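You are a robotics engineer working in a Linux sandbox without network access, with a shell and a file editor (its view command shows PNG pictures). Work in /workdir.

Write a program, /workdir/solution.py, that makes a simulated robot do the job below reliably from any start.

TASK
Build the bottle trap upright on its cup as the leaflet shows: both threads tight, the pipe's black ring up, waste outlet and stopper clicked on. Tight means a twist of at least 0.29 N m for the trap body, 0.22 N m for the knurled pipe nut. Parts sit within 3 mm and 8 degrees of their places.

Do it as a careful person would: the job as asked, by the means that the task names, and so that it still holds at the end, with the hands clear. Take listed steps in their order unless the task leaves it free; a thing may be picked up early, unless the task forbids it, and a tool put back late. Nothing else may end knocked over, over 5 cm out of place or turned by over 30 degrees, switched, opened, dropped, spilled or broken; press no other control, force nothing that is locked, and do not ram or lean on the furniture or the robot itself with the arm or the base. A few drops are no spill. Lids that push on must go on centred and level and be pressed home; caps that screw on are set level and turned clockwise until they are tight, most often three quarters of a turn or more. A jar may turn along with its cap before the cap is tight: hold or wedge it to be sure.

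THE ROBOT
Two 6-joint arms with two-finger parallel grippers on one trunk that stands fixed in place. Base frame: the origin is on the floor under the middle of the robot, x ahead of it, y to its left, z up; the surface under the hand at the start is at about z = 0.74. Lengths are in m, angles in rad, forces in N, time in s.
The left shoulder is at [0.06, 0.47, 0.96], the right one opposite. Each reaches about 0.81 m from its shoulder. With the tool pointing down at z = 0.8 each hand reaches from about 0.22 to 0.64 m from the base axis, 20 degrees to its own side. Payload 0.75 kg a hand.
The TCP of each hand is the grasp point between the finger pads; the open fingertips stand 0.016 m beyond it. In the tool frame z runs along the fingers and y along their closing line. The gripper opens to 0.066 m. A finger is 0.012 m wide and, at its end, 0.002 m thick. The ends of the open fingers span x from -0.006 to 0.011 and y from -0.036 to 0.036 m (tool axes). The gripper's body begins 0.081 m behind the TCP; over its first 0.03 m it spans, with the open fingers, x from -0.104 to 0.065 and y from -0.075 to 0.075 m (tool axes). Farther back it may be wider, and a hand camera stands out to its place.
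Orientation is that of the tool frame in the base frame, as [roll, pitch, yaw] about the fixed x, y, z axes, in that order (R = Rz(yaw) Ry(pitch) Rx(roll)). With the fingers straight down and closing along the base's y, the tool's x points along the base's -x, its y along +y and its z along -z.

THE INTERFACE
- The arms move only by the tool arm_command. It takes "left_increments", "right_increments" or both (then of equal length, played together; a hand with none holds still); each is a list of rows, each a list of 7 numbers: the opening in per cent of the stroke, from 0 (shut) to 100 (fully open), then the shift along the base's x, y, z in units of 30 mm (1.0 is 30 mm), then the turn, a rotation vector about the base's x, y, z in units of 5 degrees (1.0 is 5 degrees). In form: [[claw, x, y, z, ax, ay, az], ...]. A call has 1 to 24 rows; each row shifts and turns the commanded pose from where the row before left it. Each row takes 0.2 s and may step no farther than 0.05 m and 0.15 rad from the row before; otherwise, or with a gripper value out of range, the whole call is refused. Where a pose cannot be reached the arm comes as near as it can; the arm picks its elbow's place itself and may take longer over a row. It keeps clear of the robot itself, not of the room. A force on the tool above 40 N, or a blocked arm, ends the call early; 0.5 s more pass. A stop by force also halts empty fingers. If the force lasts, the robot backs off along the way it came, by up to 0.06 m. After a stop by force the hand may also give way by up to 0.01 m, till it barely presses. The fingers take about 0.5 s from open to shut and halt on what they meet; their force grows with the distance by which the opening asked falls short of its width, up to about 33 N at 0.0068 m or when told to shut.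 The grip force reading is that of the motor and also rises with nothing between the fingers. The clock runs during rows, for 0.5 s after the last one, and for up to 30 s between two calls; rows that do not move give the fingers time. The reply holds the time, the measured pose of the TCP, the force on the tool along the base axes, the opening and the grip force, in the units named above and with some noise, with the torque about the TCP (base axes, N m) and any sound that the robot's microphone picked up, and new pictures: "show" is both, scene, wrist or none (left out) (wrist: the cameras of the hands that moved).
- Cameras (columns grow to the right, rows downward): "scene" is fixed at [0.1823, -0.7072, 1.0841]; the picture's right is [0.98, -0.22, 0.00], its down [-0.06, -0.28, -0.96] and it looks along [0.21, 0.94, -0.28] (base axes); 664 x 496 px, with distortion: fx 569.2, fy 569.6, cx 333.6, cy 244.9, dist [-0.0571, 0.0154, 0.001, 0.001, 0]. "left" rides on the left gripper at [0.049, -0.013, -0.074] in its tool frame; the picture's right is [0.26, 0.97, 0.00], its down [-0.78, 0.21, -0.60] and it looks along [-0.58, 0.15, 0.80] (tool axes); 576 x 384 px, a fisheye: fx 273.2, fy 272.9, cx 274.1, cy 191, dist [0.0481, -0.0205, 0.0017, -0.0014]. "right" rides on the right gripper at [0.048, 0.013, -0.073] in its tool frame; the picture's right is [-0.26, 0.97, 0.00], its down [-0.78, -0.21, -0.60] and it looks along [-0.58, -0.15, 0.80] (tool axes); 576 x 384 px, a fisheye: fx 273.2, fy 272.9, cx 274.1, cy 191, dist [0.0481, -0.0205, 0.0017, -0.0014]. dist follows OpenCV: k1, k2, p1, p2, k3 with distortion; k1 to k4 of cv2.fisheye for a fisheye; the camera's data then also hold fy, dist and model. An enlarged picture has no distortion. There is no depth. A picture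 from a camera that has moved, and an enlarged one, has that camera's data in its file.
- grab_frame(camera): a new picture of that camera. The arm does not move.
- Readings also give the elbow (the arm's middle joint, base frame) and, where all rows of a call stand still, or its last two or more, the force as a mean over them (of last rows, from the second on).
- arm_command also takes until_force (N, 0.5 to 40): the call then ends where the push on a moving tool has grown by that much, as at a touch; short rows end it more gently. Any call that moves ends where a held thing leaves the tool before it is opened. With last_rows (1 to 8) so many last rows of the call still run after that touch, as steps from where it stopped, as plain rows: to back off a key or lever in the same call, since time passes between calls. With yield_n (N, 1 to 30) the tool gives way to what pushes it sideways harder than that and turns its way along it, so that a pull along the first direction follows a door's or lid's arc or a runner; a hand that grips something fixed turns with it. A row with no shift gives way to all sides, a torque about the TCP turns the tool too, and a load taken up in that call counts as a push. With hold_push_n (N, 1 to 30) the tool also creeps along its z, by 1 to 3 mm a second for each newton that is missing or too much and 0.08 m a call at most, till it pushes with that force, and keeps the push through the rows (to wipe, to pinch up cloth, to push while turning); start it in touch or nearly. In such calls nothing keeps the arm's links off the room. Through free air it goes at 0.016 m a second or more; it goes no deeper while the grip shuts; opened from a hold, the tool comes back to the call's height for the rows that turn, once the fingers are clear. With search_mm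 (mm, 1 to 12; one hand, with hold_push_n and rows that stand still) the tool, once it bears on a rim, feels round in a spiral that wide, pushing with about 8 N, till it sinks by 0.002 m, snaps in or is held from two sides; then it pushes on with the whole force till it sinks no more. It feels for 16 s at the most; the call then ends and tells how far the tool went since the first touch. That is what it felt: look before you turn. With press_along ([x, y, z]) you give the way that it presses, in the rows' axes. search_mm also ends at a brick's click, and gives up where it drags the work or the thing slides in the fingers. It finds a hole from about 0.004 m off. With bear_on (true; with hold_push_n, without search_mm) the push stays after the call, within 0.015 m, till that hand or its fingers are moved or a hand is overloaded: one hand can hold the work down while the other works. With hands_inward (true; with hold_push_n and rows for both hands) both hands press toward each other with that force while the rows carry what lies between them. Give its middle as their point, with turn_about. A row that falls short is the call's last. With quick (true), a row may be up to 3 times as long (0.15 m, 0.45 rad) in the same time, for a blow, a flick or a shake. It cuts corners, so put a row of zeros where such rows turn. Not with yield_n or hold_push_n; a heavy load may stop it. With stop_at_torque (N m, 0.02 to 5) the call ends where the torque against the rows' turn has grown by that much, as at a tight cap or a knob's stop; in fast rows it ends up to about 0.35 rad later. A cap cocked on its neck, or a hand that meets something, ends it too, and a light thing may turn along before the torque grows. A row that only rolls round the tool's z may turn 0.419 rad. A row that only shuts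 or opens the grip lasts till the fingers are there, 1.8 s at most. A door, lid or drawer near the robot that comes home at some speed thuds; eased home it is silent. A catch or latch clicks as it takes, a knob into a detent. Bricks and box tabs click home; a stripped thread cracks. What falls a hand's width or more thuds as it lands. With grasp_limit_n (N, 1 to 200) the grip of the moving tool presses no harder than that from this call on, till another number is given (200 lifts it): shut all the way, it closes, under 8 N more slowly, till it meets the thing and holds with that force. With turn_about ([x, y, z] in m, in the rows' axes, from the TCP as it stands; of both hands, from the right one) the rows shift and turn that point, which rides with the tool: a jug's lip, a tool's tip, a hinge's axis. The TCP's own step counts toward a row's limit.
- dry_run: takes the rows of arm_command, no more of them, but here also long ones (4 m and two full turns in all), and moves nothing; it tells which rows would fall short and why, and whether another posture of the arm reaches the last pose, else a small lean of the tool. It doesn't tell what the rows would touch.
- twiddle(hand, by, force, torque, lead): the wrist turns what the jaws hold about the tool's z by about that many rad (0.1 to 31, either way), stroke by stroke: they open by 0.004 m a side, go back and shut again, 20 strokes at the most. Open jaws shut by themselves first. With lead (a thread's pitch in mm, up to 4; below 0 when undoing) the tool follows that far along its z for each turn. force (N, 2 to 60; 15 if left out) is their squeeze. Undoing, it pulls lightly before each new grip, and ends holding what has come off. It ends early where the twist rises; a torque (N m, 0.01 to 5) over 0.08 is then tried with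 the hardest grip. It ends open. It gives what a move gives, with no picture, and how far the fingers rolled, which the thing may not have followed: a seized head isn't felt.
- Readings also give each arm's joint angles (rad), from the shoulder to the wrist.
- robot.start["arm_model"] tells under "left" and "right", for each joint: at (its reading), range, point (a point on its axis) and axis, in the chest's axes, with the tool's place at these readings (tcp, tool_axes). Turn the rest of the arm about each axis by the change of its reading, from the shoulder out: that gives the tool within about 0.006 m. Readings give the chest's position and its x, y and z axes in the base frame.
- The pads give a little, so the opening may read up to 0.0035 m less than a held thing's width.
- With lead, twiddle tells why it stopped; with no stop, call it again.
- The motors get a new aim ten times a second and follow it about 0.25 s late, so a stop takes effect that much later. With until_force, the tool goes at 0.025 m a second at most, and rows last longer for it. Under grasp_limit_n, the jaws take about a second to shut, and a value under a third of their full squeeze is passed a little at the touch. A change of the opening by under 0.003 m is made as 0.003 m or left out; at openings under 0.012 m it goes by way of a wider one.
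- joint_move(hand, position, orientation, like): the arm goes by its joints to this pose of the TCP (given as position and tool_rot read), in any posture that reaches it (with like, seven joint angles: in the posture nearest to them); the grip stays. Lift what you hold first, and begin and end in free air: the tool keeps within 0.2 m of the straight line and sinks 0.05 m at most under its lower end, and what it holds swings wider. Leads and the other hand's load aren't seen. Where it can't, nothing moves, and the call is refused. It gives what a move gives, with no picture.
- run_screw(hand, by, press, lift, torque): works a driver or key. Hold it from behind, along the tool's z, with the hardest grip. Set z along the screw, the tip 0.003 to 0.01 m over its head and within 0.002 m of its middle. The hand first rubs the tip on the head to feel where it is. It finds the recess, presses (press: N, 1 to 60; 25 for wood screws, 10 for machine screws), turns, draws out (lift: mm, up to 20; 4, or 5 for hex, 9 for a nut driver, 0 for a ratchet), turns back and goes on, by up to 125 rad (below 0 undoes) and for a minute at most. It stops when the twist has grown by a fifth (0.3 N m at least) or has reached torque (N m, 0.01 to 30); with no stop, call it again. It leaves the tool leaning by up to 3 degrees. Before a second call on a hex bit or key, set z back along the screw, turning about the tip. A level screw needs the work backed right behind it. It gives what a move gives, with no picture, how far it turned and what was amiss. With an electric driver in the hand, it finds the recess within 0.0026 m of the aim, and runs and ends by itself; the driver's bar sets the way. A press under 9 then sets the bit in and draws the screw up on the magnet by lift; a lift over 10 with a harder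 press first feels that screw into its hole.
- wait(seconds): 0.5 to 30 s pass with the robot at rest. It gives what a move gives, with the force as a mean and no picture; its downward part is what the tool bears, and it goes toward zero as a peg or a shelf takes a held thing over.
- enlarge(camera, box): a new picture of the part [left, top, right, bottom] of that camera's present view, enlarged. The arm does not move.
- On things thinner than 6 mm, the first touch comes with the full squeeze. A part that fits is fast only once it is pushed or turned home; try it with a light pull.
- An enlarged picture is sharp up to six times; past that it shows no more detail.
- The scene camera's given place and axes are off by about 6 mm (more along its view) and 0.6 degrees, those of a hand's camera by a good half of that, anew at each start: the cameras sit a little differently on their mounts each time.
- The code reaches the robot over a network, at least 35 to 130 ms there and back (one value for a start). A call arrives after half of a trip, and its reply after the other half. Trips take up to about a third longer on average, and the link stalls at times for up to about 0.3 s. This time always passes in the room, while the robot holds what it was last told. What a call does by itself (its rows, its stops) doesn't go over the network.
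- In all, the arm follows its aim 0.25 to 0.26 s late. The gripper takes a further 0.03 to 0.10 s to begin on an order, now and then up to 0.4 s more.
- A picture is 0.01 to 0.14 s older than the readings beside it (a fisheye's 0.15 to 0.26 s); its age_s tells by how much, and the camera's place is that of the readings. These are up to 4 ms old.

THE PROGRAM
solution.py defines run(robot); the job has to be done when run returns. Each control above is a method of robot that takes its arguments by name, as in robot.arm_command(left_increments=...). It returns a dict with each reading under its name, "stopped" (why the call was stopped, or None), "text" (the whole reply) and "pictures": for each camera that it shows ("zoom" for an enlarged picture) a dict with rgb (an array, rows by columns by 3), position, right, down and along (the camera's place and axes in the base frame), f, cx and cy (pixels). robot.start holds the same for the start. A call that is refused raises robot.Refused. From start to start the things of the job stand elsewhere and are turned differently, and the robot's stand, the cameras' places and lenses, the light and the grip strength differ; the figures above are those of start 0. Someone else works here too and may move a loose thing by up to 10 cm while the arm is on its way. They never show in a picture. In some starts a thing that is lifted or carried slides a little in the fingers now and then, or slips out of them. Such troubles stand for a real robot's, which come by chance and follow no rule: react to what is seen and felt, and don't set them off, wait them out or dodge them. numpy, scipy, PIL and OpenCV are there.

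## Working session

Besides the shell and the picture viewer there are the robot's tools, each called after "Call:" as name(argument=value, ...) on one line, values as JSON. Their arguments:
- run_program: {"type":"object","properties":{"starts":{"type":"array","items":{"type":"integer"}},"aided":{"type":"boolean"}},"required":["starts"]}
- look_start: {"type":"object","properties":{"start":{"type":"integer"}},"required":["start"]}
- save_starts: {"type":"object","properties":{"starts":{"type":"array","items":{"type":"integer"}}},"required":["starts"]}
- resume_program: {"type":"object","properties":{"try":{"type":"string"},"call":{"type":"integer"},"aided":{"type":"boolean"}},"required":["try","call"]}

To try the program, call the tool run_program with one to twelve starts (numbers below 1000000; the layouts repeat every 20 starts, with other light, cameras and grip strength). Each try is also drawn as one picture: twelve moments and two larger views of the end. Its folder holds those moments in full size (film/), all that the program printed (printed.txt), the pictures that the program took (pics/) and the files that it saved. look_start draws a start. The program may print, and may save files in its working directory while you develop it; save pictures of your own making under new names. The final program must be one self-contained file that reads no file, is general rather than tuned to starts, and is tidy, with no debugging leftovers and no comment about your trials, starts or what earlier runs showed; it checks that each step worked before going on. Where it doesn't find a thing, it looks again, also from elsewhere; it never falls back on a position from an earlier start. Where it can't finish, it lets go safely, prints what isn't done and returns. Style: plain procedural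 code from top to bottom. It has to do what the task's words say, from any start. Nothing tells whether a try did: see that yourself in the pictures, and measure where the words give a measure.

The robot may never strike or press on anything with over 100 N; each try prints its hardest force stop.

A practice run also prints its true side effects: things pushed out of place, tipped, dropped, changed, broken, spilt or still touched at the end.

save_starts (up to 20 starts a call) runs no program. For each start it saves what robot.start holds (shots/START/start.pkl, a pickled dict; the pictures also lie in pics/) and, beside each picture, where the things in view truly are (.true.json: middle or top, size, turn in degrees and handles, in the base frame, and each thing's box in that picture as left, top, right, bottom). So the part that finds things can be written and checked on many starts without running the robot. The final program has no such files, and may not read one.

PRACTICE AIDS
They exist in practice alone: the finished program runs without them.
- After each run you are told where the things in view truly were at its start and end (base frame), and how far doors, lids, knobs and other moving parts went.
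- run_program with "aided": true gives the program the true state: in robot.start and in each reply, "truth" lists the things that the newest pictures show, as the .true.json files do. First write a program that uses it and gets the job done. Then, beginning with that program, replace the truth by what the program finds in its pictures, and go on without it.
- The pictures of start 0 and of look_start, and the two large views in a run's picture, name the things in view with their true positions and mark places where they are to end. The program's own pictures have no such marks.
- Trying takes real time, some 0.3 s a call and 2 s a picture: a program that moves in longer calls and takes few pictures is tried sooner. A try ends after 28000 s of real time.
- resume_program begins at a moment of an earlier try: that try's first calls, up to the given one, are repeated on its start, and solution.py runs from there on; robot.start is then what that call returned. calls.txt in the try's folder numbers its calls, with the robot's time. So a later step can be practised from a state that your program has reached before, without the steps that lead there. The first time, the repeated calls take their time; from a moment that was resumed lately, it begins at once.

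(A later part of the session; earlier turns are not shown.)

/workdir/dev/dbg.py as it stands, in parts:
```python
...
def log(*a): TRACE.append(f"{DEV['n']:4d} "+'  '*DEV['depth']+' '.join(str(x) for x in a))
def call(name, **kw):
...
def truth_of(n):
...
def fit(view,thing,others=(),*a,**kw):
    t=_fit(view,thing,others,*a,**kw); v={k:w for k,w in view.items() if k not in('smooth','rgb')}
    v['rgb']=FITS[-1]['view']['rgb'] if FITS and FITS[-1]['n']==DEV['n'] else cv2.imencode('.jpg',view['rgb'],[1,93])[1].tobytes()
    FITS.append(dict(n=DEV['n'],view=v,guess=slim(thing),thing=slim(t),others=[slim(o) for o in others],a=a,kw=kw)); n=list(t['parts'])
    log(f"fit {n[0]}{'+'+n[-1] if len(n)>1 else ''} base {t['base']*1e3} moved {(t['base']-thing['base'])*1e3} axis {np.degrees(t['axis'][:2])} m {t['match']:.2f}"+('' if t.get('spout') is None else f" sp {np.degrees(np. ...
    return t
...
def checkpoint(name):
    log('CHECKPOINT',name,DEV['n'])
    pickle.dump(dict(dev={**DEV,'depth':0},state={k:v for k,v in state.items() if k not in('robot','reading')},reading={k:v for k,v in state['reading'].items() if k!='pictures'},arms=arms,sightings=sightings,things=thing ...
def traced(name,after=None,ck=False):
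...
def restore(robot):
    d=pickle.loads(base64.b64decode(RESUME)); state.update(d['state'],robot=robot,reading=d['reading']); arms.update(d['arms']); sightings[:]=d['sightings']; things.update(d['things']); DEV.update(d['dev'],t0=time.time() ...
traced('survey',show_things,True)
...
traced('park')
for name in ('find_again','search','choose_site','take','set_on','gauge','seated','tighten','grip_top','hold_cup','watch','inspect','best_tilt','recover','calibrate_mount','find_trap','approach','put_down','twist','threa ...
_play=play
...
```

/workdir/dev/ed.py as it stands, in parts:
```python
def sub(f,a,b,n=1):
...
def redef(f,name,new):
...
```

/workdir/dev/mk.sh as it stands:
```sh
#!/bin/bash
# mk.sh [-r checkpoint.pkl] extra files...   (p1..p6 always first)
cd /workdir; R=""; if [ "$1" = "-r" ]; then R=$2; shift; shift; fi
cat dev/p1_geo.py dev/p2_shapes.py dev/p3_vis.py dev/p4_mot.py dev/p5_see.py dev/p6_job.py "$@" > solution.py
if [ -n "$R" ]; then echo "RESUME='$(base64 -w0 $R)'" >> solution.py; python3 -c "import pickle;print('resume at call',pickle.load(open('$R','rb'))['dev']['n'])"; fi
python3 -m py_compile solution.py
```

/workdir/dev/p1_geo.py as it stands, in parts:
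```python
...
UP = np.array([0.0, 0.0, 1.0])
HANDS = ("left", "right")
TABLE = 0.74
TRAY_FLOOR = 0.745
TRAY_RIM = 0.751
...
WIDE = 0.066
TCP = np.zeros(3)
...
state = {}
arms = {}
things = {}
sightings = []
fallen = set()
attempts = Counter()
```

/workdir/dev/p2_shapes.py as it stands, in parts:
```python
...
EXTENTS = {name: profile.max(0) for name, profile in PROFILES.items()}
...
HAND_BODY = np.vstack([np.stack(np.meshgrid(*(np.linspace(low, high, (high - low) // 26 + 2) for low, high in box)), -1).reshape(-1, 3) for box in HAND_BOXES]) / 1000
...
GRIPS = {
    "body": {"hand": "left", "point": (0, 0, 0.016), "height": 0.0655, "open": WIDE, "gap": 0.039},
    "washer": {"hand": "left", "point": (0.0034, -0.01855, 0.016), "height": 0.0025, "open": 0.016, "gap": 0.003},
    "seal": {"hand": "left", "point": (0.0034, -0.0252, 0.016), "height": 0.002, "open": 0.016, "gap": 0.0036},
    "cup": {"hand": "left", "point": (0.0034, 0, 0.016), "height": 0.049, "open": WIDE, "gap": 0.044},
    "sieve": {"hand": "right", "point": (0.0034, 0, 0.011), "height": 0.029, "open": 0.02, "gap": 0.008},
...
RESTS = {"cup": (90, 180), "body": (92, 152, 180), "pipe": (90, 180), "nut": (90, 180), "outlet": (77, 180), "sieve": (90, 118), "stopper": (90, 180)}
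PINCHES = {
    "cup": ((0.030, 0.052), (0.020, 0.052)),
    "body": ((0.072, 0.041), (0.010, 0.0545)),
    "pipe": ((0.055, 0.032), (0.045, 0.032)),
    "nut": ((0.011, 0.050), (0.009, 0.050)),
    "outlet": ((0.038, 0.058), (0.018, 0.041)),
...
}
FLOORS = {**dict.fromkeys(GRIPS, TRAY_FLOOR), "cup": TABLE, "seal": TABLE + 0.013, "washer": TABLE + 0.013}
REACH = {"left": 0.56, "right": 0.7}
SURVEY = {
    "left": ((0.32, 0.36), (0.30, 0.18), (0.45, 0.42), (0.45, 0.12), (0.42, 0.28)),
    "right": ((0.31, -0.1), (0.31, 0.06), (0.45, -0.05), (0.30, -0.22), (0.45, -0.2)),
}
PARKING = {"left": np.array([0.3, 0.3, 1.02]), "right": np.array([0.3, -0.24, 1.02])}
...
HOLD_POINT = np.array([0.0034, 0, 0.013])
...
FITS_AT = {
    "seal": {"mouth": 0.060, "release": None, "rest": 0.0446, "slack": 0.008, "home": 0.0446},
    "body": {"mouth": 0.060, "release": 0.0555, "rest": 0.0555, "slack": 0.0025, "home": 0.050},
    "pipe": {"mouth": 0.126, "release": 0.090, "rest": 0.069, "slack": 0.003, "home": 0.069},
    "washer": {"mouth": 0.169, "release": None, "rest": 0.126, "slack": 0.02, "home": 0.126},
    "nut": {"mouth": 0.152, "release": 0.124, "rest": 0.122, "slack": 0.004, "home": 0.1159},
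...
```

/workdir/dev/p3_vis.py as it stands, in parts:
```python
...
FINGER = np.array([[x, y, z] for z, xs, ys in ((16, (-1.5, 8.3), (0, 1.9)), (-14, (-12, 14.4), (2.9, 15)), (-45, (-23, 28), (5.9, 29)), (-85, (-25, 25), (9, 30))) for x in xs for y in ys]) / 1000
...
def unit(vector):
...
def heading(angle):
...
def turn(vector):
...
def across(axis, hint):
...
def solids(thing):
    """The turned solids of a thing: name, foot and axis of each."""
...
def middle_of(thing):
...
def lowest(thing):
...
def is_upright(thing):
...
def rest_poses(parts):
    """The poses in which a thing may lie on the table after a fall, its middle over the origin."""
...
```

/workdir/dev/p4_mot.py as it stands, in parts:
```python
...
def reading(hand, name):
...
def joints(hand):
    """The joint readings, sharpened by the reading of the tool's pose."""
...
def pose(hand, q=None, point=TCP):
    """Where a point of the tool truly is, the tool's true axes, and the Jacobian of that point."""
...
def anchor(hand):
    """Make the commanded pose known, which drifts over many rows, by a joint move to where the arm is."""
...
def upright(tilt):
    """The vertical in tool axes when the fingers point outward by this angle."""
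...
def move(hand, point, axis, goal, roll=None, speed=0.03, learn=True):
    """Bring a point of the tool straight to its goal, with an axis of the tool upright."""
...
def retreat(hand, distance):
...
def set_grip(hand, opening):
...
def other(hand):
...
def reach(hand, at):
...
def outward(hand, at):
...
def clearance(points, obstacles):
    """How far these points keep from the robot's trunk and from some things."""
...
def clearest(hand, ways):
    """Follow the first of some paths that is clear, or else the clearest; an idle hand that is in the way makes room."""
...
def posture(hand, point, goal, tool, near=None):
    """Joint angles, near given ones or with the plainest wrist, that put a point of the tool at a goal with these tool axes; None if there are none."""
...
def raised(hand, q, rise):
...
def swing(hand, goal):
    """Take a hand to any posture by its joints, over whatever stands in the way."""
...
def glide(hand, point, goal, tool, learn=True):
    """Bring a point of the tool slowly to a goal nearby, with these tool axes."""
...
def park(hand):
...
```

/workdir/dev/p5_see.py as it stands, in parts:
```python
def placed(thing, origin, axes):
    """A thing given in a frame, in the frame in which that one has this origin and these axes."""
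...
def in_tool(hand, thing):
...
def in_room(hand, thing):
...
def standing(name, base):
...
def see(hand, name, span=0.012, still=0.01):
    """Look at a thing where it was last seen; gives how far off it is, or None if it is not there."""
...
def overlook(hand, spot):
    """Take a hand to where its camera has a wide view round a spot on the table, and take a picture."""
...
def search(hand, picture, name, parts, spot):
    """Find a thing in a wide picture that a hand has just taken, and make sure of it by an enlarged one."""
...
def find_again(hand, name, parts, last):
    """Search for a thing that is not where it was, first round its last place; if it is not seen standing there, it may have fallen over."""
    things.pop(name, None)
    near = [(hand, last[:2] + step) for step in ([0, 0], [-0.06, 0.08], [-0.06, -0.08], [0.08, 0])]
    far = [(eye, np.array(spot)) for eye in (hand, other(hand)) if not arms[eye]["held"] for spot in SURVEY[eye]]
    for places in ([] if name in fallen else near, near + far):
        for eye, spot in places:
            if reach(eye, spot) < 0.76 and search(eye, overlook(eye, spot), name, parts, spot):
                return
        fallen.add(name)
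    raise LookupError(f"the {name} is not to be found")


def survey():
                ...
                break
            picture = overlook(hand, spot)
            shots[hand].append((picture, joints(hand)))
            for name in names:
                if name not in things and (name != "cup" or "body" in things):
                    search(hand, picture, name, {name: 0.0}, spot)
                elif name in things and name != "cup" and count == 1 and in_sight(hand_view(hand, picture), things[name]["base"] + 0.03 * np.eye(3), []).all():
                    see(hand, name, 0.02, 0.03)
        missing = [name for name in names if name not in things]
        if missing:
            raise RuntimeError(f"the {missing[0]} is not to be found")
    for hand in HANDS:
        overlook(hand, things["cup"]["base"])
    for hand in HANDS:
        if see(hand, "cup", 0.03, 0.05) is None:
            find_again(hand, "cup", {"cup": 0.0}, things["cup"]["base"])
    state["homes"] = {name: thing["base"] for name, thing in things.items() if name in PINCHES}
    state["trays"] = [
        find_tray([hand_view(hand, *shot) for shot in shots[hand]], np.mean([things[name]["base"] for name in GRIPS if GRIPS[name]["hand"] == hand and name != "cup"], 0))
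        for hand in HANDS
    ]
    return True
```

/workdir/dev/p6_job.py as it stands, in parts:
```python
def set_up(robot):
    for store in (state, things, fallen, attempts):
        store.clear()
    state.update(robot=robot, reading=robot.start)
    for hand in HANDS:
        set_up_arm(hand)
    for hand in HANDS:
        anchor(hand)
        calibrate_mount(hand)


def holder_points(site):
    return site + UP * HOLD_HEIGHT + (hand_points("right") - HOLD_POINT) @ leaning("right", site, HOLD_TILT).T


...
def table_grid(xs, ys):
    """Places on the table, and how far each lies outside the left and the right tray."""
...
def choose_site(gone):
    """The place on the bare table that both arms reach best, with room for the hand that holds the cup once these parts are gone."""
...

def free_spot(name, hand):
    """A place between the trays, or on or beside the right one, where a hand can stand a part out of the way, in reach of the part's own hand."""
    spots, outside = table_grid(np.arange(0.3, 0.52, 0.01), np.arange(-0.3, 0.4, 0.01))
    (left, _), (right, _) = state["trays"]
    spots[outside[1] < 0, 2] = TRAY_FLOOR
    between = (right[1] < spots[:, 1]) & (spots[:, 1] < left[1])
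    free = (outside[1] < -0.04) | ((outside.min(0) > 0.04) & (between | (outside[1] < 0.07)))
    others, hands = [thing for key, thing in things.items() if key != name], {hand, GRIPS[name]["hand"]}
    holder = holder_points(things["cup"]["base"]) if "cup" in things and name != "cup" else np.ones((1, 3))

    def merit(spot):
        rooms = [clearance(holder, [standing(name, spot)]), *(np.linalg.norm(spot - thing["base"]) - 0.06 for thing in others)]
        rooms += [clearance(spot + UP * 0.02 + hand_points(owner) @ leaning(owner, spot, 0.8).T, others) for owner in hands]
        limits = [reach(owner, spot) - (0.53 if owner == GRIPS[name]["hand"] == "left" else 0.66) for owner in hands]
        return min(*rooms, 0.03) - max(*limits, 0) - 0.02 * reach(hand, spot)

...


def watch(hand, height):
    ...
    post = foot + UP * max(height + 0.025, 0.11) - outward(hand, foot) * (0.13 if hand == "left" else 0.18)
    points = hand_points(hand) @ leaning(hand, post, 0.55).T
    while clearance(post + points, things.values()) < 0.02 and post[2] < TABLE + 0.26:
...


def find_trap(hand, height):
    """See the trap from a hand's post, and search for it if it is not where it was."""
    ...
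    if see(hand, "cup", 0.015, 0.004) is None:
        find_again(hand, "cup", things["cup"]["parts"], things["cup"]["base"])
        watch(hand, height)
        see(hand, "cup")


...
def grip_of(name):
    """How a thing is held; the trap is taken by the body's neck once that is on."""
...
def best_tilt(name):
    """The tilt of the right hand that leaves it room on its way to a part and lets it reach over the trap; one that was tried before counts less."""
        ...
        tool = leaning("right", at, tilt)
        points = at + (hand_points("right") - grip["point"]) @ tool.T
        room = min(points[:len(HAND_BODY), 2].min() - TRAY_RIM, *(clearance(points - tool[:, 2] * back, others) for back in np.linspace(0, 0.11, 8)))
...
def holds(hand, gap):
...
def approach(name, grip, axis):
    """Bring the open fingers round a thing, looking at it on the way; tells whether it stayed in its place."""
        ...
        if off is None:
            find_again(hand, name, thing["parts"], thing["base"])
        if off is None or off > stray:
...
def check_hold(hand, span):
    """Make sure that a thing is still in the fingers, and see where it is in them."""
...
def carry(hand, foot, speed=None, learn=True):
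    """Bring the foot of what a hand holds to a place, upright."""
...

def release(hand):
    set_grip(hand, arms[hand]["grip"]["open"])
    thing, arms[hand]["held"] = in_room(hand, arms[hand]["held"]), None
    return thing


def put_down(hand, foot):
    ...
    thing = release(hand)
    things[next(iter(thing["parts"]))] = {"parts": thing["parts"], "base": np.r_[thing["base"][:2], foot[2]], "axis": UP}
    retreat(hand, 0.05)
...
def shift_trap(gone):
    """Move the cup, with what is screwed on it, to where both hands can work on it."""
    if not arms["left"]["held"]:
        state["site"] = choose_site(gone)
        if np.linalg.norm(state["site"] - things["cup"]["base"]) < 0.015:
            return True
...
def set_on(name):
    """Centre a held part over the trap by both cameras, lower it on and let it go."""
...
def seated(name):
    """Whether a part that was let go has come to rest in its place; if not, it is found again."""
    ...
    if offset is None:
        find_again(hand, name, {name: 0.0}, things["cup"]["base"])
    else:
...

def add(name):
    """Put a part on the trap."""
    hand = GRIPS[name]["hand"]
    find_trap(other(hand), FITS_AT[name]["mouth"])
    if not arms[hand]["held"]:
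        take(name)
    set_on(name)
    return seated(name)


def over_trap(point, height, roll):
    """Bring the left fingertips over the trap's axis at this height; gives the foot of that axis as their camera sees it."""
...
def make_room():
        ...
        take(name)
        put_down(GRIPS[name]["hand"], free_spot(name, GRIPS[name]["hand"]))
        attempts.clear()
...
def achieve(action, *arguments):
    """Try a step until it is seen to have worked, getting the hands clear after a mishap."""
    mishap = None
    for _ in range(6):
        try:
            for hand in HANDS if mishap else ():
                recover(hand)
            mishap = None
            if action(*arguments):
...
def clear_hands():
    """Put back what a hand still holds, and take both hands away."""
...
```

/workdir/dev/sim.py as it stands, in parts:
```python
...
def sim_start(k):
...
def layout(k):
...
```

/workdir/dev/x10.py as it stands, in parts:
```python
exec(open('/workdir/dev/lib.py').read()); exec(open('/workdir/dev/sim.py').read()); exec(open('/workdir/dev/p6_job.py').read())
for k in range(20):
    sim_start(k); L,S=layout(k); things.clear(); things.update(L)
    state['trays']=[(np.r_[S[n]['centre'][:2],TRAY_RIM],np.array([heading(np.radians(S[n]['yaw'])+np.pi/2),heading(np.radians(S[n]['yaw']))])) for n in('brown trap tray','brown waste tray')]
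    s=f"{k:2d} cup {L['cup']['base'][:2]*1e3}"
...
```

```bash
cd /workdir; cat > /tmp/ed2.py <<'E'
exec(open('/workdir/dev/ed.py').read())
sub(1,'fallen = set()\n','missing = {}\nfallen = set()\n')
sub(6,'(state, things, fallen, attempts)','(state, things, missing, fallen, attempts)')
sub(2,'''FLOORS = {''','''PINCH_POINT = np.array([0.0034, 0, 0.011])
FLOORS = {''')
redef(4,'leaning','''
def pitched(out, tilt):
    """The axes of a tool whose fingers point down and, by this angle, along a level direction."""
    return np.transpose([-out * math.cos(tilt) - UP * math.sin(tilt), np.cross(UP, out), out * math.sin(tilt) - UP * math.cos(tilt)])


def leaning(hand, at, tilt):
    return pitched(outward(hand, at), tilt)
''')
sub(4,'''        anchor(hand)
    clearest(''','''        anchor(hand)
    if abs(joints(hand)[3]) > 0.7:
        swing(hand, posture(hand, TCP, PARKING[hand], leaning(hand, PARKING[hand], 0.2)))
    clearest(''')
redef(5,'find_again','''
def name_of(thing):
    return next(iter(thing["parts"]))


def find_again(hand, thing):
    """Search for a thing that is not where it was, first round its last place; if it is not seen standing there, it may have fallen over."""
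    name = name_of(thing)
    things.pop(name, None)
    missing[name] = thing
    eyes = [eye for eye in (hand, other(hand)) if not arms[eye]["held"]]
    spots = thing["base"][:2] + np.array([[0, 0], [-0.06, 0.08], [-0.06, -0.08], [0.08, 0]])
    near = [(eye, spot) for spot in spots for eye in [eye for eye in eyes if reach(eye, spot) < 0.75][:1]]
    far = [(eye, np.array(spot)) for eye in eyes for spot in SURVEY[eye]]
    for places in ([] if name in fallen else near, near + far):
        for eye, spot in places:
            if search(eye, overlook(eye, spot), name, thing["parts"], spot):
                del missing[name]
                return
        fallen.add(name)
    raise LookupError(f"the {name} is not to be found")
''')
sub(5,'''            find_again(hand, "cup", {"cup": 0.0}, things["cup"]["base"])''','''            raise RuntimeError("the cup is not seen by both hands")''')
sub(5,'''        missing = [name for name in names if name not in things]
        if missing:
            raise RuntimeError(f"the {missing[0]} is not to be found")''','''        unseen = [name for name in names if name not in things]
        if unseen:
            raise RuntimeError(f"the {unseen[0]} is not to be found")''')
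sub(6,'''find_again(hand, "cup", things["cup"]["parts"], things["cup"]["base"])
''','''find_again(hand, things["cup"])
        if not is_upright(things["cup"]):
            raise LookupError("the trap has been knocked over")
''')
sub(6,'''find_again(hand, name, thing["parts"], thing["base"])''','''find_again(hand, thing)''')
sub(6,'''        find_again(hand, name, {name: 0.0}, things["cup"]["base"])''','''        fallen.add(name)
        find_again(hand, standing(name, things["cup"]["base"]))''')
sub(6,'''things[next(iter(thing["parts"]))] = {''','''things[name_of(thing)] = {''')
redef(6,'free_spot','''
def free_spots(name, hand):
    """Places where a hand can set a part down out of the way and in reach of the part's own hand, the best first:
    where it stood at first, between the trays, and on or beside the right one."""
    spots, outside = table_grid(np.arange(0.3, 0.52, 0.015), np.arange(-0.3, 0.4, 0.015))
    (left, _), (right, _) = state["trays"]
    spots[outside[1] < 0, 2] = TRAY_FLOOR
    between = (right[1] < spots[:, 1]) & (spots[:, 1] < left[1])
    free = (outside[1] < -0.04) | ((outside.min(0) > 0.04) & (between | (outside[1] < 0.07)))
    others, hands = [thing for key, thing in things.items() if key != name], {hand, GRIPS[name]["hand"]}
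    holder = holder_points(things["cup"]["base"]) if "cup" in things and name != "cup" else np.ones((1, 3))

    def merit(spot):
        rooms = [clearance(holder, [standing(name, spot)]), *(np.linalg.norm(spot - thing["base"]) - 0.06 for thing in others)]
        rooms += [clearance(spot + UP * 0.02 + (HAND_BODY @ leaning(owner, spot, 0.8).T), others) for owner in hands]
        beyond = max(reach(owner, spot) - REACH[owner] + 0.04 for owner in hands)
        return min(*rooms, 0.03) - max(beyond, 0) - 0.02 * abs(reach(hand, spot) - 0.42) + spot[2] - TABLE

    return sorted([state["homes"][name], *spots[free]], key=merit, reverse=True)
''')
sub(6,'free_spot(name, GRIPS[name]["hand"]))','free_spots(name, GRIPS[name]["hand"])[0])')
sub(5,'''state["homes"] = {name: thing["base"] for name, thing in things.items() if name in PINCHES}''','''state["homes"] = {name: np.r_[thing["base"][:2], FLOORS[name]] for name, thing in things.items()}''')
redef(6,'take','''
def hold(hand, name, grip):
    """Note that a hand has gripped a thing, and see how it sits in the fingers."""
    thing = things.pop(name)
    thing.pop("seen", None)
    arms[hand].update(held={**in_tool(hand, thing), "gripped": True}, grip=grip, origin=thing["base"])
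    check_hold(hand, 0.005)


def take(name):
    """Pick a thing up in the grip in which it is put on."""
    for _ in range(6):
        stand_up(name)
        grip = grip_of(name)
        hand, axis = grip["hand"], upright(best_tilt(name) if grip["hand"] == "right" else 0.0)
        if not approach(name, grip, axis):
            continue
        set_grip(hand, 0.0)
        if holds(hand, grip["gap"]):
            break
        set_grip(hand, grip["open"])
        retreat(hand, 0.05)
    else:
        raise LookupError(f"the {name} could not be gripped")
    hold(hand, name, grip)
    move(hand, arms[hand]["held"]["base"], axis, arms[hand]["origin"] + UP * 0.025, speed=0.015)
    check_hold(hand, 0.008)
''')
redef(6,'release','''
def release(hand):
    set_grip(hand, arms[hand]["grip"]["open"])
    thing, arms[hand]["held"] = in_room(hand, arms[hand]["held"]), None
    return {key: thing[key] for key in ("parts", "base", "axis")}
''')
redef(6,'recover','''
def setting_pitch(held):
    """The pitch of a hand at which a thing held this way is most nearly upright on the table while the hand stays off it."""
    def merit(pitch):
        tool = pitched(heading(0), pitch)
        floor = lowest(placed(held, TCP, tool))
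        room = min((HAND_BODY @ tool[2]).min() - 0.016, (FINGER @ tool[2]).min() - 0.002) - floor
        return held["axis"] @ tool[2] + 100 * min(room, 0)

    return max(np.radians(np.arange(-70, 71)), key=merit)


def pinch_place(thing, height, tool):
    """Where the fingers go to pinch a thing at this height of its axis without touching the table."""
    place = thing["base"] + height * thing["axis"]
    return place + UP * max(lowest(thing) + 0.0025 - place[2] - ((FINGER - PINCH_POINT) @ tool[2]).min(), 0)


def best_pinch(name):
    """The hand, grip and tool axes with which a part, as it lies, can be reached and turned most nearly upright."""
    thing, ways = things[name], []
    others = [other_thing for key, other_thing in things.items() if key != name]
    for azimuth in math.atan2(thing["axis"][1], thing["axis"][0]) + np.radians(np.arange(0, 360, 30)):
        for pitch in np.radians(np.arange(-50, 56, 5)):
            tool = pitched(heading(azimuth), pitch)
            if abs(tool[:, 1] @ thing["axis"]) > 0.13:
                continue
            side = int(tool[:, 2] @ thing["axis"] > 0)
            part = list(thing["parts"])[side - 1]
            height, width = PINCHES[part][side]
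            grip = {"height": thing["parts"][part] + height, "gap": width - 0.0015, "open": WIDE}
            at = pinch_place(thing, grip["height"], tool) - tool @ PINCH_POINT
            points = at + bare_hand(WIDE) @ tool.T
            room = min(points[:len(HAND_BODY), 2].min() - TRAY_RIM, *(clearance(points - tool[:, 2] * back, others) for back in np.linspace(0, 0.1, 6)))
            held = placed(thing, -tool.T @ at, tool.T)
            tilt = math.acos(min(held["axis"] @ upright(setting_pitch(held)), 1))
            for hand in (hand for hand in HANDS if room > 0.003 and not arms[hand]["held"]):
                ease = heading(azimuth) @ outward(hand, at) + (hand == GRIPS[name]["hand"]) - abs(pitch) - 3 * attempts[name, hand, side, pitch]
                ways.append((min(room, 0.015) * 15 - tilt + 0.04 * ease, hand, grip, tool, at, (name, hand, side, pitch)))
    for _, hand, grip, tool, at, key in sorted(ways, key=lambda way: -way[0]):
        q = posture(hand, TCP, at - tool[:, 2] * 0.09, tool)
        if q is not None and posture(hand, TCP, at - UP * 0.005, tool, q) is not None and raised(hand, q, 0.05) is not None:
            attempts[key] += 1
            return hand, grip, tool, q
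    raise LookupError(f"the {name} lies where no hand can take it")


def pinch(name):
    """Pick a part up however it lies; gives the hand that holds it, or None if that is to be tried anew."""
    hand, grip, tool, q = best_pinch(name)
    park(other(hand))
    arms[hand]["opening"] = WIDE
    swing(hand, q)
    for back, span in ((0.035, 0.025), (0.0, 0.012)):
        thing = things[name]
        off = see(hand, name, span)
        if off is None or off > span:
            find_again(hand, thing)
            return None
        tool = turn(np.cross(thing["axis"], things[name]["axis"])) @ tool
        goal = pinch_place(things[name], grip["height"], tool) - tool[:, 2] * back
        glide(hand, PINCH_POINT, goal, tool)
    for _ in range(2):
        if np.linalg.norm(pose(hand, None, PINCH_POINT)[0] - goal) > 0.0015:
            glide(hand, PINCH_POINT, goal, tool)
    set_grip(hand, 0.0)
    if not holds(hand, grip["gap"]):
        raise RuntimeError(f"the {name} is not between the fingers")
    hold(hand, name, grip)
    glide(hand, PINCH_POINT, goal + UP * 0.03, tool)
    check_hold(hand, 0.008)
    return hand


def setting_pose(hand):
    """A pose in which a hand can set what it has pinched on a free spot, and a posture above that pose.
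    A part that cannot be stood up in this grip is laid crosswise, where the hand can come at it from its other end."""
    held = arms[hand]["held"]
    pitch = setting_pitch(held)
    stands = held["axis"] @ upright(pitch) > 0.98
    for spot in free_spots(name_of(held), hand)[:40]:
        out = outward(hand, spot)
        tools = [pitched(turn(UP * angle) @ out, pitch) for angle in np.radians(np.arange(0, 360, 30))]
        for tool in sorted(tools, key=lambda tool: -tool[:, 2] @ out + 0.2 * tool[:, 0] @ out if stands else abs(tool[:, 2] @ out))[:12 if stands else 6]:
            tool = turn(np.cross(tool @ held["axis"], UP)) @ tool if stands else tool
            thing = placed(held, TCP, tool)
            at = spot - middle_of(thing) * [1, 1, 0] - UP * lowest(thing)
            q = posture(hand, TCP, at + UP * 0.025, tool)
            if q is not None and raised(hand, q, -0.03) is not None and raised(hand, q, 0.1) is not None and clearance(at + hand_points(hand) @ tool.T, things.values()) > 0.012:
                return spot, tool, q
    raise LookupError(f"there is no room to set the {name_of(held)} down")


def set_down(hand):
    """Set a pinched part down as nearly upright as the grip allows."""
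    spot, tool, q = setting_pose(hand)
    swing(hand, q)
    check_hold(hand, 0.008)
    thing = in_room(hand, arms[hand]["held"])
    tool = turn(np.cross(thing["axis"], UP)) @ pose(hand)[1] if is_upright(thing) else tool
    thing = placed(arms[hand]["held"], TCP, tool)
    at = spot - middle_of(thing) * [1, 1, 0] - UP * lowest(thing)
    glide(hand, TCP, at + UP * 0.005, tool)
    glide(hand, TCP, at - UP * 0.001, tool, False)
    thing = things[name_of(thing)] = release(hand)
    glide(hand, TCP, at - tool[:, 2] * 0.06 + UP * 0.01, tool)
    fallen.add(name_of(thing))
    find_again(hand, thing)


def stand_up(name):
    """Get a part to stand upright within the reach of its own hand."""
    own = GRIPS[name]["hand"]
    for _ in range(6):
        if name not in PINCHES or (is_upright(things[name]) and reach(own, things[name]["base"]) < REACH[own]):
            return
        hand = pinch(name)
        if hand:
            set_down(hand)
    raise LookupError(f"the {name} could not be stood up")


def recover():
    """After a mishap, get the hands clear and find again what is lost; a part lost over the trap is first looked for there."""
    for hand, arm in arms.items():
        if arm["held"] and holds(hand, arm["grip"]["gap"]):
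            if "point" in arm["grip"]:
                carry(hand, in_room(hand, arm["held"])["base"] + UP * 0.02, 0.01)
            else:
                set_down(hand)
            continue
        if arm["held"]:
            lost = release(hand)
            name = name_of(lost)
            fallen.add(name)
            if name != "cup" and math.hypot(*(lost["base"] - things["cup"]["base"])[:2]) < 0.015:
                things["cup"]["parts"] = {**things["cup"]["parts"], name: FITS_AT[name]["rest"]}
            else:
                missing[name] = lost
        else:
            set_grip(hand, WIDE)
        if pose(hand)[0][2] < TABLE + 0.25:
            retreat(hand, 0.05)
        arm["opening"] = WIDE
    for name, thing in list(missing.items()):
        find_again(GRIPS[name]["hand"], thing)
''')
sub(6,'''            for hand in HANDS if mishap else ():
                recover(hand)
''','''            if mishap:
                recover()
''')
sub(6,'''    mishap = None
    for _ in range(6):''','''    mishap = None
    for _ in range(8):''')
redef(6,'add','''
def add(name):
    """Put a part on the trap."""
    hand = GRIPS[name]["hand"]
    if name in things:
        take(name)
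    find_trap(other(hand), FITS_AT[name]["mouth"])
    if arms[hand]["held"]:
        set_on(name)
    return seated(name)
''')
sub(6,'''    if not arms["left"]["held"]:
        state["site"] = choose_site(gone)''','''    if not arms["left"]["held"]:
        stand_up("cup")
        state["site"] = choose_site(gone)''')
redef(4,'hand_points','''
def bare_hand(gap):
    """Points spread over a hand whose fingers are this far apart, in tool axes."""
    fingers = np.vstack([FINGER, (FINGER[:-4] + FINGER[4:]) / 2]) + [0, gap / 2, 0]
    return np.vstack([HAND_BODY, fingers, fingers * [1, -1, 1]])


def hand_points(hand):
    """Points spread over a hand and what it holds, in tool axes."""
    points, held = [bare_hand(reading(hand, "finger_gap"))], arms[hand]["held"]
    for name, base, axis in solids(held) if held else ():
        e1, e2 = across(axis, UP)
        radius, height = EXTENTS[name]
        points.append([base + z * axis + radius * (math.cos(angle) * e1 + math.sin(angle) * e2) for z in np.linspace(0, height, 4) for angle in np.arange(8) * math.pi / 4])
    return np.vstack(points)
''')
sub(6,'hand_points("right") - HOLD_POINT','bare_hand(WIDE) - HOLD_POINT')
sub(6,'hand_points("right") - grip["point"]','bare_hand(WIDE) - grip["point"]')
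sub(6,'points = hand_points(hand) @ leaning(hand, post, 0.55).T','points = bare_hand(WIDE) @ leaning(hand, post, 0.55).T')
sub('d',"'make_room','free_spot')","'make_room','best_pinch','pinch','setting_pose','set_down','swing')")
sub('d',"arms=arms,sightings=sightings,things=things),open(f\"ck_","arms=arms,sightings=sightings,things=things,fallen=fallen),open(f\"ck_")
sub('d',"things.update(d['things']);","things.update(d['things']); fallen.update(d.get('fallen',()));")
sub('d',"""axis {np.degrees(t['axis'][:2])} m""","""axis {np.degrees(t['axis'][:2]) if t['axis'][2]>0.95 else 'T%.0f/%.0f'%(np.degrees(np.arccos(np.clip(t['axis'][2],-1,1))),np.degrees(np.arctan2(t['axis'][1],t['axis'][0])))} m""")
E
python3 /tmp/ed2.py
cat > dev/x13.py <<'E'
# offline: pinch and setting plans for fallen parts
exec(open('/workdir/dev/lib.py').read()); exec(open('/workdir/dev/sim.py').read()); exec(open('/workdir/dev/p6_job.py').read())
import time; rng=np.random.default_rng(int(sys.argv[1])); ORDER=['cup','seal','body','pipe','washer','nut','outlet','sieve','stopper']
def setup(k,name):
    sim_start(k); L,S=layout(k); things.clear(); things.update(L); attempts.clear()
    state['trays']=[(np.r_[S[n]['centre'][:2],TRAY_RIM],np.array([heading(np.radians(S[n]['yaw'])+np.pi/2),heading(np.radians(S[n]['yaw']))])) for n in('brown trap tray','brown waste tray')]
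    state['homes']={n:t['base'] for n,t in L.items()}
    if name!='cup':
        site=choose_site(()); on=ORDER[:ORDER.index(name)]
        for n in on: things.pop(n,None)
        things['cup']={'parts':{n:0 if n=='cup' else FITS_AT[n]['home'] for n in on},'base':site,'axis':UP}
    return L
if len(sys.argv)<3: print('max reach',{n:round(max(reach(GRIPS[n]['hand'],setup(k,'cup')[n]['base']) for k in range(20) if n in layout(k)[0]),3) for n in GRIPS})
for name in PINCHES:
  for tilt in RESTS[name]:
    out=[]
    for trial in range(6):
        k=int(rng.integers(20)); L=setup(k,name)
        if name not in L: continue
        P=[p for p in rest_poses({name:0.}) if abs(np.degrees(np.arccos(np.clip(p['axis'][2],-1,1)))-tilt)<1]; things.pop(name)
        while True:
            s=rng.random(); c=L[name]['base']*(1-s)+np.array([0.34,0.12,0])*s+rng.normal(0,0.05,3); p=P[rng.integers(len(P))]; p={**p,'base':p['base']+c*[1,1,0]}
            if c[0]>0.24 and clearance(np.array([middle_of(p)]),things.values())>0.04: break
        things[name]=p; s=''
        try:
            for it in range(4):
                hand,grip,tool,q=best_pinch(name); t=things.pop(name); at=pinch_place(t,grip['height'],tool)-tool@PINCH_POINT
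                arms[hand]['held']=placed(t,-tool.T@at,tool.T); spot,tool2,q2=setting_pose(hand); t=placed(arms[hand]['held'],TCP,tool2); arms[hand]['held']=None
                T=np.degrees(np.arccos(min(1,t['axis'][2]))); s+=f"{hand[0]}{np.degrees(np.arccos(-tool[2,2])):.0f}>{T:.0f} "
                if T<15 or (name=='stopper' and T<80) or (name=='nut' and T<65): break
                P2=min([p for p in rest_poses({name:0.}) if 0.9>p['axis'][2]>-0.3],key=lambda p:-p['axis']@t['axis']); things[name]={**P2,'base':P2['base']+spot*[1,1,0]}
        except LookupError as e: s+='FAIL '+str(e)[-22:]+f' {(c[:2]*1e3).round()}'
        out.append(s)
    print(name,tilt,' | '.join(out),flush=True)
E
time python3 dev/x13.py 0
```

```text
max reach {'body': np.float64(0.515), 'washer': np.float64(0.404), 'seal': np.float64(0.39), 'cup': np.float64(0.573), 'sieve': np.float64(0.627), 'nut': np.float64(0.601), 'outlet': np.float64(0.597), 'pipe': np.float64(0.685), 'stopper': np.float64(0.526)}
cup 90 l40>0  | l10>18 l35>0  | r40>0  | l40>0  | l35>0  | l35>0 
cup 180 l55>74 l40>0  | l50>71 l40>0  | l50>71 l35>0  | l50>71 l35>0  | l50>71 l40>0  | l50>71 l35>0 
body 92 l25>0  | l25>0  | l25>0  | l25>0  | l25>0  | l25>0 
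body 152 FAIL m to set the body down [434. 124.] | l45>50 l25>0  | l50>46 l20>0  | l40>55 l0>37 l5>42 l0>37  | l40>55 l25>0  | l55>48 l25>0 
body 180 l50>72 l25>0  | l50>72 l25>0  | l50>72 l0>37 l5>42 l0>37  | l50>72 l25>0  | l50>72 l20>0  | l50>72 l5>18 l5>18 l0>37 
pipe 90 l15>38 l20>44 l25>51 l15>38  | FAIL m to set the pipe down [399. 129.] | l5>27 l25>51 l30>58 l25>51  | r0>20 r20>0  | l30>0  | r40>72 r20>0 
pipe 180 r55>75 r20>0  | r55>75 r20>0  | r50>72 r20>0  | r50>72 r20>0  | l50>72 l10>33 l15>38 l20>44  | r55>75 r20>0 
nut 90 l10>45  | l0>41  | r40>0  | l5>31  | l15>56  | r40>0 
nut 180 r45>79 r45>0  | r45>86 r40>0  | r50>81 r40>0  | l40>84 l25>59  | l40>84 l25>59  | r45>86 r45>0 
outlet 77 r25>0  | r25>0  | r40>0  | r25>0  | r25>0  | r25>0 
outlet 180 l50>81 l30>50 l25>45 l15>42  | l45>80 l30>50 l35>56 l40>61  | r50>81 r10>0  | r50>81 r10>0  | r40>84 r15>0  | r50>81 r15>0 
sieve 90 l5>50 r40>0  | l5>50 r40>0  | r15>26 r40>0  | l35>0  | r10>31 r40>0  | r40>0 
sieve 118 FAIL re no hand can take it [388. 142.] | r45>25 r40>0  | r45>29 r10>31 r15>26 r15>30  | l5>72 r40>0  | r45>29 r15>26 l40>0  | l5>72 l40>0 
stopper 90 r45>0  | r45>0  | r50>0  | r10>47  | r50>0  | r15>25 
stopper 180 r40>84 r45>0  | r40>84 r45>0  | r40>84 r45>0  | r40>84 r45>0  | r40>84 r40>0  | r40>84 r45>0 
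real	3m3.548s
user	3m1.922s
sys	0m0.671s
```

```bash
cd /workdir; cat > /tmp/t2.py <<'E'
exec(open('/workdir/dev/lib.py').read()); exec(open('/workdir/dev/sim.py').read()); exec(open('/workdir/dev/p6_job.py').read())
sim_start(0)
for d in (0.33,0.42,0.5):
  at=np.r_[arms['left']['points'][0,:2]+d*heading(-0.7)[:2],0.77]; out=outward('left',at); print('d',d)
  for p in (-45,-25,25,45):
    s=''
    for az in range(0,181,30):
        tool=pitched(turn(UP*np.radians(az))@out,np.radians(p)); q=posture('left',TCP,at-tool[:,2]*0.09,tool)
        s+='   --------------- ' if q is None else '%4.0f%5.0f%5.0f'%tuple(np.degrees(q[3:]))+(' g' if posture('left',TCP,at-UP*0.005,tool,q) is None else '  ')+('r |' if raised('left',q,0.05) is None else '  |')
    print('%4d'%p,s)
E
python3 /tmp/t2.py
```

```text
d 0.33
 -45   -0  108   -0    |  13  103   16    |  26   90   29    |  39   74   36    |  58   56   37    | -86  -39 -150    |   --------------- 
 -25   -0   83   -0    |   9   80   18    |  18   72   36    |  27   60   53    |  36   45   72    |  41   28  100    |   --------------- 
  25    0   14   -0    | -40   28   80    | -36   45  108    | -27   60  127    | -18   72  144    |  -9   80  161    |   --------------- 
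  45    ---------------   86  -39  -30    | -58   56  143    | -39   74  144    | -26   90  151    | -13  103  163    |   --------------- 
d 0.42
 -45    ---------------    ---------------   28  102   38    |  40   79   46    |  59   56   49    | -85  -34 -139    |   --------------- 
 -25   -0   97   -0    |  10   93   22    |  18   81   42    |  26   66   61    |  33   48   81    |  34   30  111    |   --------------- 
  25    0   18   -0    | -34   30   69    | -33   48   99    | -26   66  119    | -18   81  138    | -10   93  158    |   --------------- 
  45   -0  -22   -0    |  85  -34  -41    | -59   56  131    | -40   79  134    | -29  102  142    |   ---------------    --------------- 
d 0.5
 -45    ---------------    ---------------    ---------------   41   86   57    |  56   58   60    |  87   32   55    |   --------------- 
 -25    ---------------    ---------------   19   96   48    |  25   75   68    |  30   54   89    |  28   35  121    |   --------------- 
  25    0   25   -0    | -28   35   59    | -30   54   91    | -25   75  112    | -19   96  132    |   ---------------    --------------- 
  45   -0  -14   -0    | -87   32  124    | -56   58  120    | -41   86  123    |   ---------------    ---------------    --------------- 
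```

```bash
cd /workdir; cat > /tmp/ed3.py <<'E'
exec(open('/workdir/dev/ed.py').read())
sub(2,'REACH = {"left": 0.56, "right": 0.7}','REACH = {"left": 0.585, "right": 0.71}')
sub(6,'REACH[owner] + 0.04','REACH[owner] + 0.055')
redef(6,'setting_pose','''
def setting_pose(hand):
    """A free spot, the tool axes with which a hand can set what it has pinched on it, and a posture above it.
    A part that cannot be stood up in this grip is laid so that a hand can come at it from its top."""
    held = arms[hand]["held"]
    pitch = setting_pitch(held)
    stands = held["axis"] @ upright(pitch) > 0.98
    for spot in free_spots(name_of(held), hand):
        out = outward(hand, spot)
        tools = [pitched(turn(UP * angle) @ out, pitch) for angle in np.radians(np.arange(0, 360, 30))]
        for tool in sorted(tools, key=lambda tool: (0.2 * tool[:, 0] - tool[:, 2]) @ out if stands else abs(tool[:, 2] @ out)):
            tool = turn(np.cross(tool @ held["axis"], UP)) @ tool if stands else tool
            thing = placed(held, TCP, tool)
            at = spot - middle_of(thing) * [1, 1, 0] - UP * lowest(thing)
            visits = [(at, tool)] if stands else [(at, tool), (spot + UP * 0.02, pitched(unit(thing["axis"] * [1, 1, 0]), -0.7))]
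            if all(approach_room(*visit, things.values()) > 0.015 for visit in visits) and all(hover(hand, *visit) is not None for visit in visits):
                return spot, tool, raised(hand, posture(hand, TCP, at, tool, hover(hand, at, tool)), 0.025)
    raise LookupError(f"there is no room to set the {name_of(held)} down")
''')
sub(6,'''def setting_pitch(held):''','''def approach_room(at, tool, obstacles):
    """How far an open hand keeps from some things on its way along its fingers to a pose."""
    points = at + bare_hand(WIDE) @ tool.T
    return min(clearance(points - tool[:, 2] * back, obstacles) for back in np.linspace(0, 0.11, 8))


def hover(hand, at, tool):
    """The posture from which a hand can go along its fingers to a pose, and lift from there; None if there is none."""
    q = posture(hand, TCP, at - tool[:, 2] * 0.08, tool)
    if q is None or any(posture(hand, TCP, at + UP * rise, tool, q) is None for rise in (-0.01, 0.025, 0.12)):
        return None
    return q


def setting_pitch(held):''')
sub(6,'''            points = at + bare_hand(WIDE) @ tool.T
            room = min(points[:len(HAND_BODY), 2].min() - TRAY_RIM, *(clearance(points - tool[:, 2] * back, others) for back in np.linspace(0, 0.1, 6)))
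''','''            room = min(at[2] + (HAND_BODY @ tool[2]).min() - TRAY_RIM, approach_room(at, tool, others))
''')
sub(6,'''        q = posture(hand, TCP, at - tool[:, 2] * 0.09, tool)
        if q is not None and posture(hand, TCP, at - UP * 0.005, tool, q) is not None and raised(hand, q, 0.05) is not None:
''','''        q = hover(hand, at, tool)
        if q is not None:
''')
sub(6,'''        points = at + (bare_hand(WIDE) - grip["point"]) @ tool.T
        room = min(points[:len(HAND_BODY), 2].min() - TRAY_RIM, *(clearance(points - tool[:, 2] * back, others) for back in np.linspace(0, 0.11, 8)))
''','''        tcp = at - tool @ grip["point"]
        room = min(tcp[2] + (HAND_BODY @ tool[2]).min() - TRAY_RIM, approach_room(tcp, tool, others))
''')
sub(6,'return spot, tool, raised(hand, posture(hand, TCP, at, tool, hover(hand, at, tool)), 0.025)','return spot, tool, posture(hand, TCP, at + UP * 0.025, tool, hover(hand, at, tool))')
E
python3 /tmp/ed3.py; nproc; time python3 dev/x13.py 0 q
```

```text
2
cup 90 l40>0  | l10>18 l35>0  | r40>0  | l40>0  | l35>0  | l30>0 
cup 180 l50>71 l35>0  | l50>71 l35>0  | l50>71 l35>0  | l50>71 l35>0  | l50>71 l35>0  | l50>71 l35>0 
body 92 l25>0  | l25>0  | l25>0  | l25>0  | l25>0  | l25>0 
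body 152 r55>48 l40>0  | l50>46 l25>0  | l50>46 l25>0  | l40>55 l25>0  | l40>55 l25>0  | l55>48 l25>0 
body 180 l50>72 l25>0  | l50>72 l25>0  | l50>72 l25>0  | l50>72 l25>0  | l50>72 l20>0  | l50>72 l25>0 
pipe 90 l15>38 l20>0  | l15>38 l20>0  | l5>27 l20>0  | r0>20 r20>0  | l30>0  | r40>72 r20>0 
pipe 180 r55>75 r20>0  | r55>75 r30>0  | r50>72 r20>0  | r50>72 r20>0  | l50>72 l20>0  | FAIL m to set the pipe down [336.  -7.]
nut 90 l10>45  | FAIL om to set the nut down [330. -36.] | r40>0  | l10>27  | l15>56  | r40>0 
nut 180 r50>81 r45>0  | r45>86 r45>0  | r50>81 r45>0  | FAIL om to set the nut down [391. -58.] | FAIL om to set the nut down [408.  32.] | r45>86 r50>0 
outlet 77 r25>0  | r25>0  | r40>0  | r25>0  | r25>0  | r25>0 
outlet 180 l50>81 l15>0  | l45>80 l15>0  | r50>81 r15>0  | r50>81 r15>0  | r40>84 r15>0  | r50>81 r25>0 
sieve 90 l5>50 l35>0  | l5>50 l40>0  | r15>26 r40>0  | l30>16 l40>0  | r10>31 r40>0  | r40>0 
sieve 118 FAIL re no hand can take it [388. 142.] | r45>25 r40>0  | r45>29 r40>0  | l5>72 l40>0  | r45>29 r40>0  | l5>72 l40>0 
stopper 90 r45>0  | r45>0  | r50>0  | r10>47  | r50>0  | r15>25 
stopper 180 r40>84 r45>0  | r40>84 r45>0  | r40>84 r45>0  | r40>84 r40>0  | r40>84 r45>0  | r40>84 r50>0 
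real	6m59.466s
user	6m57.346s
sys	0m0.243s
```

```bash
cd /workdir; cat > /tmp/ed4.py <<'E'
exec(open('/workdir/dev/ed.py').read())
redef(6,'setting_pose','''
def setting_pose(hand):
    """A free spot, the tool axes with which a hand can set what it has pinched on it, and a posture above it.
    A part that cannot be stood up in this grip is laid, if it can be, so that the hand can come at it from its top."""
    held = arms[hand]["held"]
    pitch, spots = setting_pitch(held), free_spots(name_of(held), hand)
    stands = held["axis"] @ upright(pitch) > 0.98
    for choice, room, count in ((spots[:60], 0.015, 1 if stands else 2), (spots, 0.006, 1)):
        for spot in choice:
            out = outward(hand, spot)
            tools = [pitched(turn(UP * angle) @ out, pitch) for angle in np.radians(np.arange(0, 360, 30))]
            for tool in sorted(tools, key=lambda tool: (0.2 * tool[:, 0] - tool[:, 2]) @ out if stands else abs(tool[:, 2] @ out)):
                tool = turn(np.cross(tool @ held["axis"], UP)) @ tool if stands else tool
                thing = placed(held, TCP, tool)
                at = spot - middle_of(thing) * [1, 1, 0] - UP * lowest(thing)
                visits = [(at, tool), (spot + UP * 0.02, pitched(across(UP, thing["axis"])[0], -0.7))][:count]
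                if all(approach_room(*visit, things.values()) > room for visit in visits) and all(hover(hand, *visit) is not None for visit in visits):
                    return spot, tool, posture(hand, TCP, at + UP * 0.025, tool, hover(hand, at, tool))
    raise LookupError(f"there is no room to set the {name_of(held)} down")
''')
sub(6,'+ (hand == GRIPS[name]["hand"]) -','+ 3 * (hand == GRIPS[name]["hand"]) -')
E
python3 /tmp/ed4.py
cat > dev/e24.py <<'E'

def drop(name,rng):
    hand=GRIPS[name]['hand']
    achieve(lambda: (name in things and take(name)) or True)
    held=arms[hand]['held']; want=np.radians(rng.choice([0,50,90,130,130] if name in PINCHES else [0,40])); home=state['homes'][name]
    for k in range(200):
        s=rng.random(); c=home*(1-s)+np.array([0.36,0.14,0.74])*s+rng.normal(0,0.03,3)*[1,1,0]
        tool=pitched(turn(UP*rng.uniform(-3.1,3.1))@outward(hand,c),rng.uniform(-1.6,1.9))
        if abs(np.arccos(np.clip(tool[2]@held['axis'],-1,1))-want)>0.2+k*0.003: continue
        pts=hand_points(hand)@tool.T; at=c-middle_of(placed(held,TCP,tool))*[1,1,0]; at[2]=TABLE+max(0.035-pts[:,2].min(),0.1)
        q=posture(hand,TCP,at,tool)
        if q is not None and c[0]>0.3 and clearance(at+pts,things.values())>0.03 and clearance(c[None]+UP*0.02,things.values())>0.05: break
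    log('DROP',name,np.degrees(want),at*1e3); park(other(hand)); swing(hand,q)
    lost=release(hand); fallen.add(name); missing[name]=lost; arms[hand]['opening']=WIDE
    call('wait',seconds=2); checkpoint('dropped_'+name)
def regain(name):
    if missing: recover()
    log('FOUND',name,things[name]['base']*1e3,things[name]['axis'],truth_of(name))
    stand_up(name); log('STANDS',name,truth_of(name)); return True
traced('drop'); traced('regain')
def main(robot):
    set_up(robot); achieve(survey); achieve(shift_trap,())
    rng=np.random.default_rng(int(abs(robot.start['left_position'][0]*1e4+robot.start['right_position'][1]*1e7)))
    for name in rng.permutation(['body','pipe','nut','outlet','sieve','stopper'])[:4]:
        name=str(name)
        try: drop(name,rng); achieve(regain,name)
        except LookupError as e:
            log('FAILED',name,e); print('failed',name); missing.clear()
            for h in HANDS:
                if arms[h]['held']: release(h)
    clear_hands()
E
dev/mk.sh dev/dbg.py dev/e24.py
```

```text
(no output)
```

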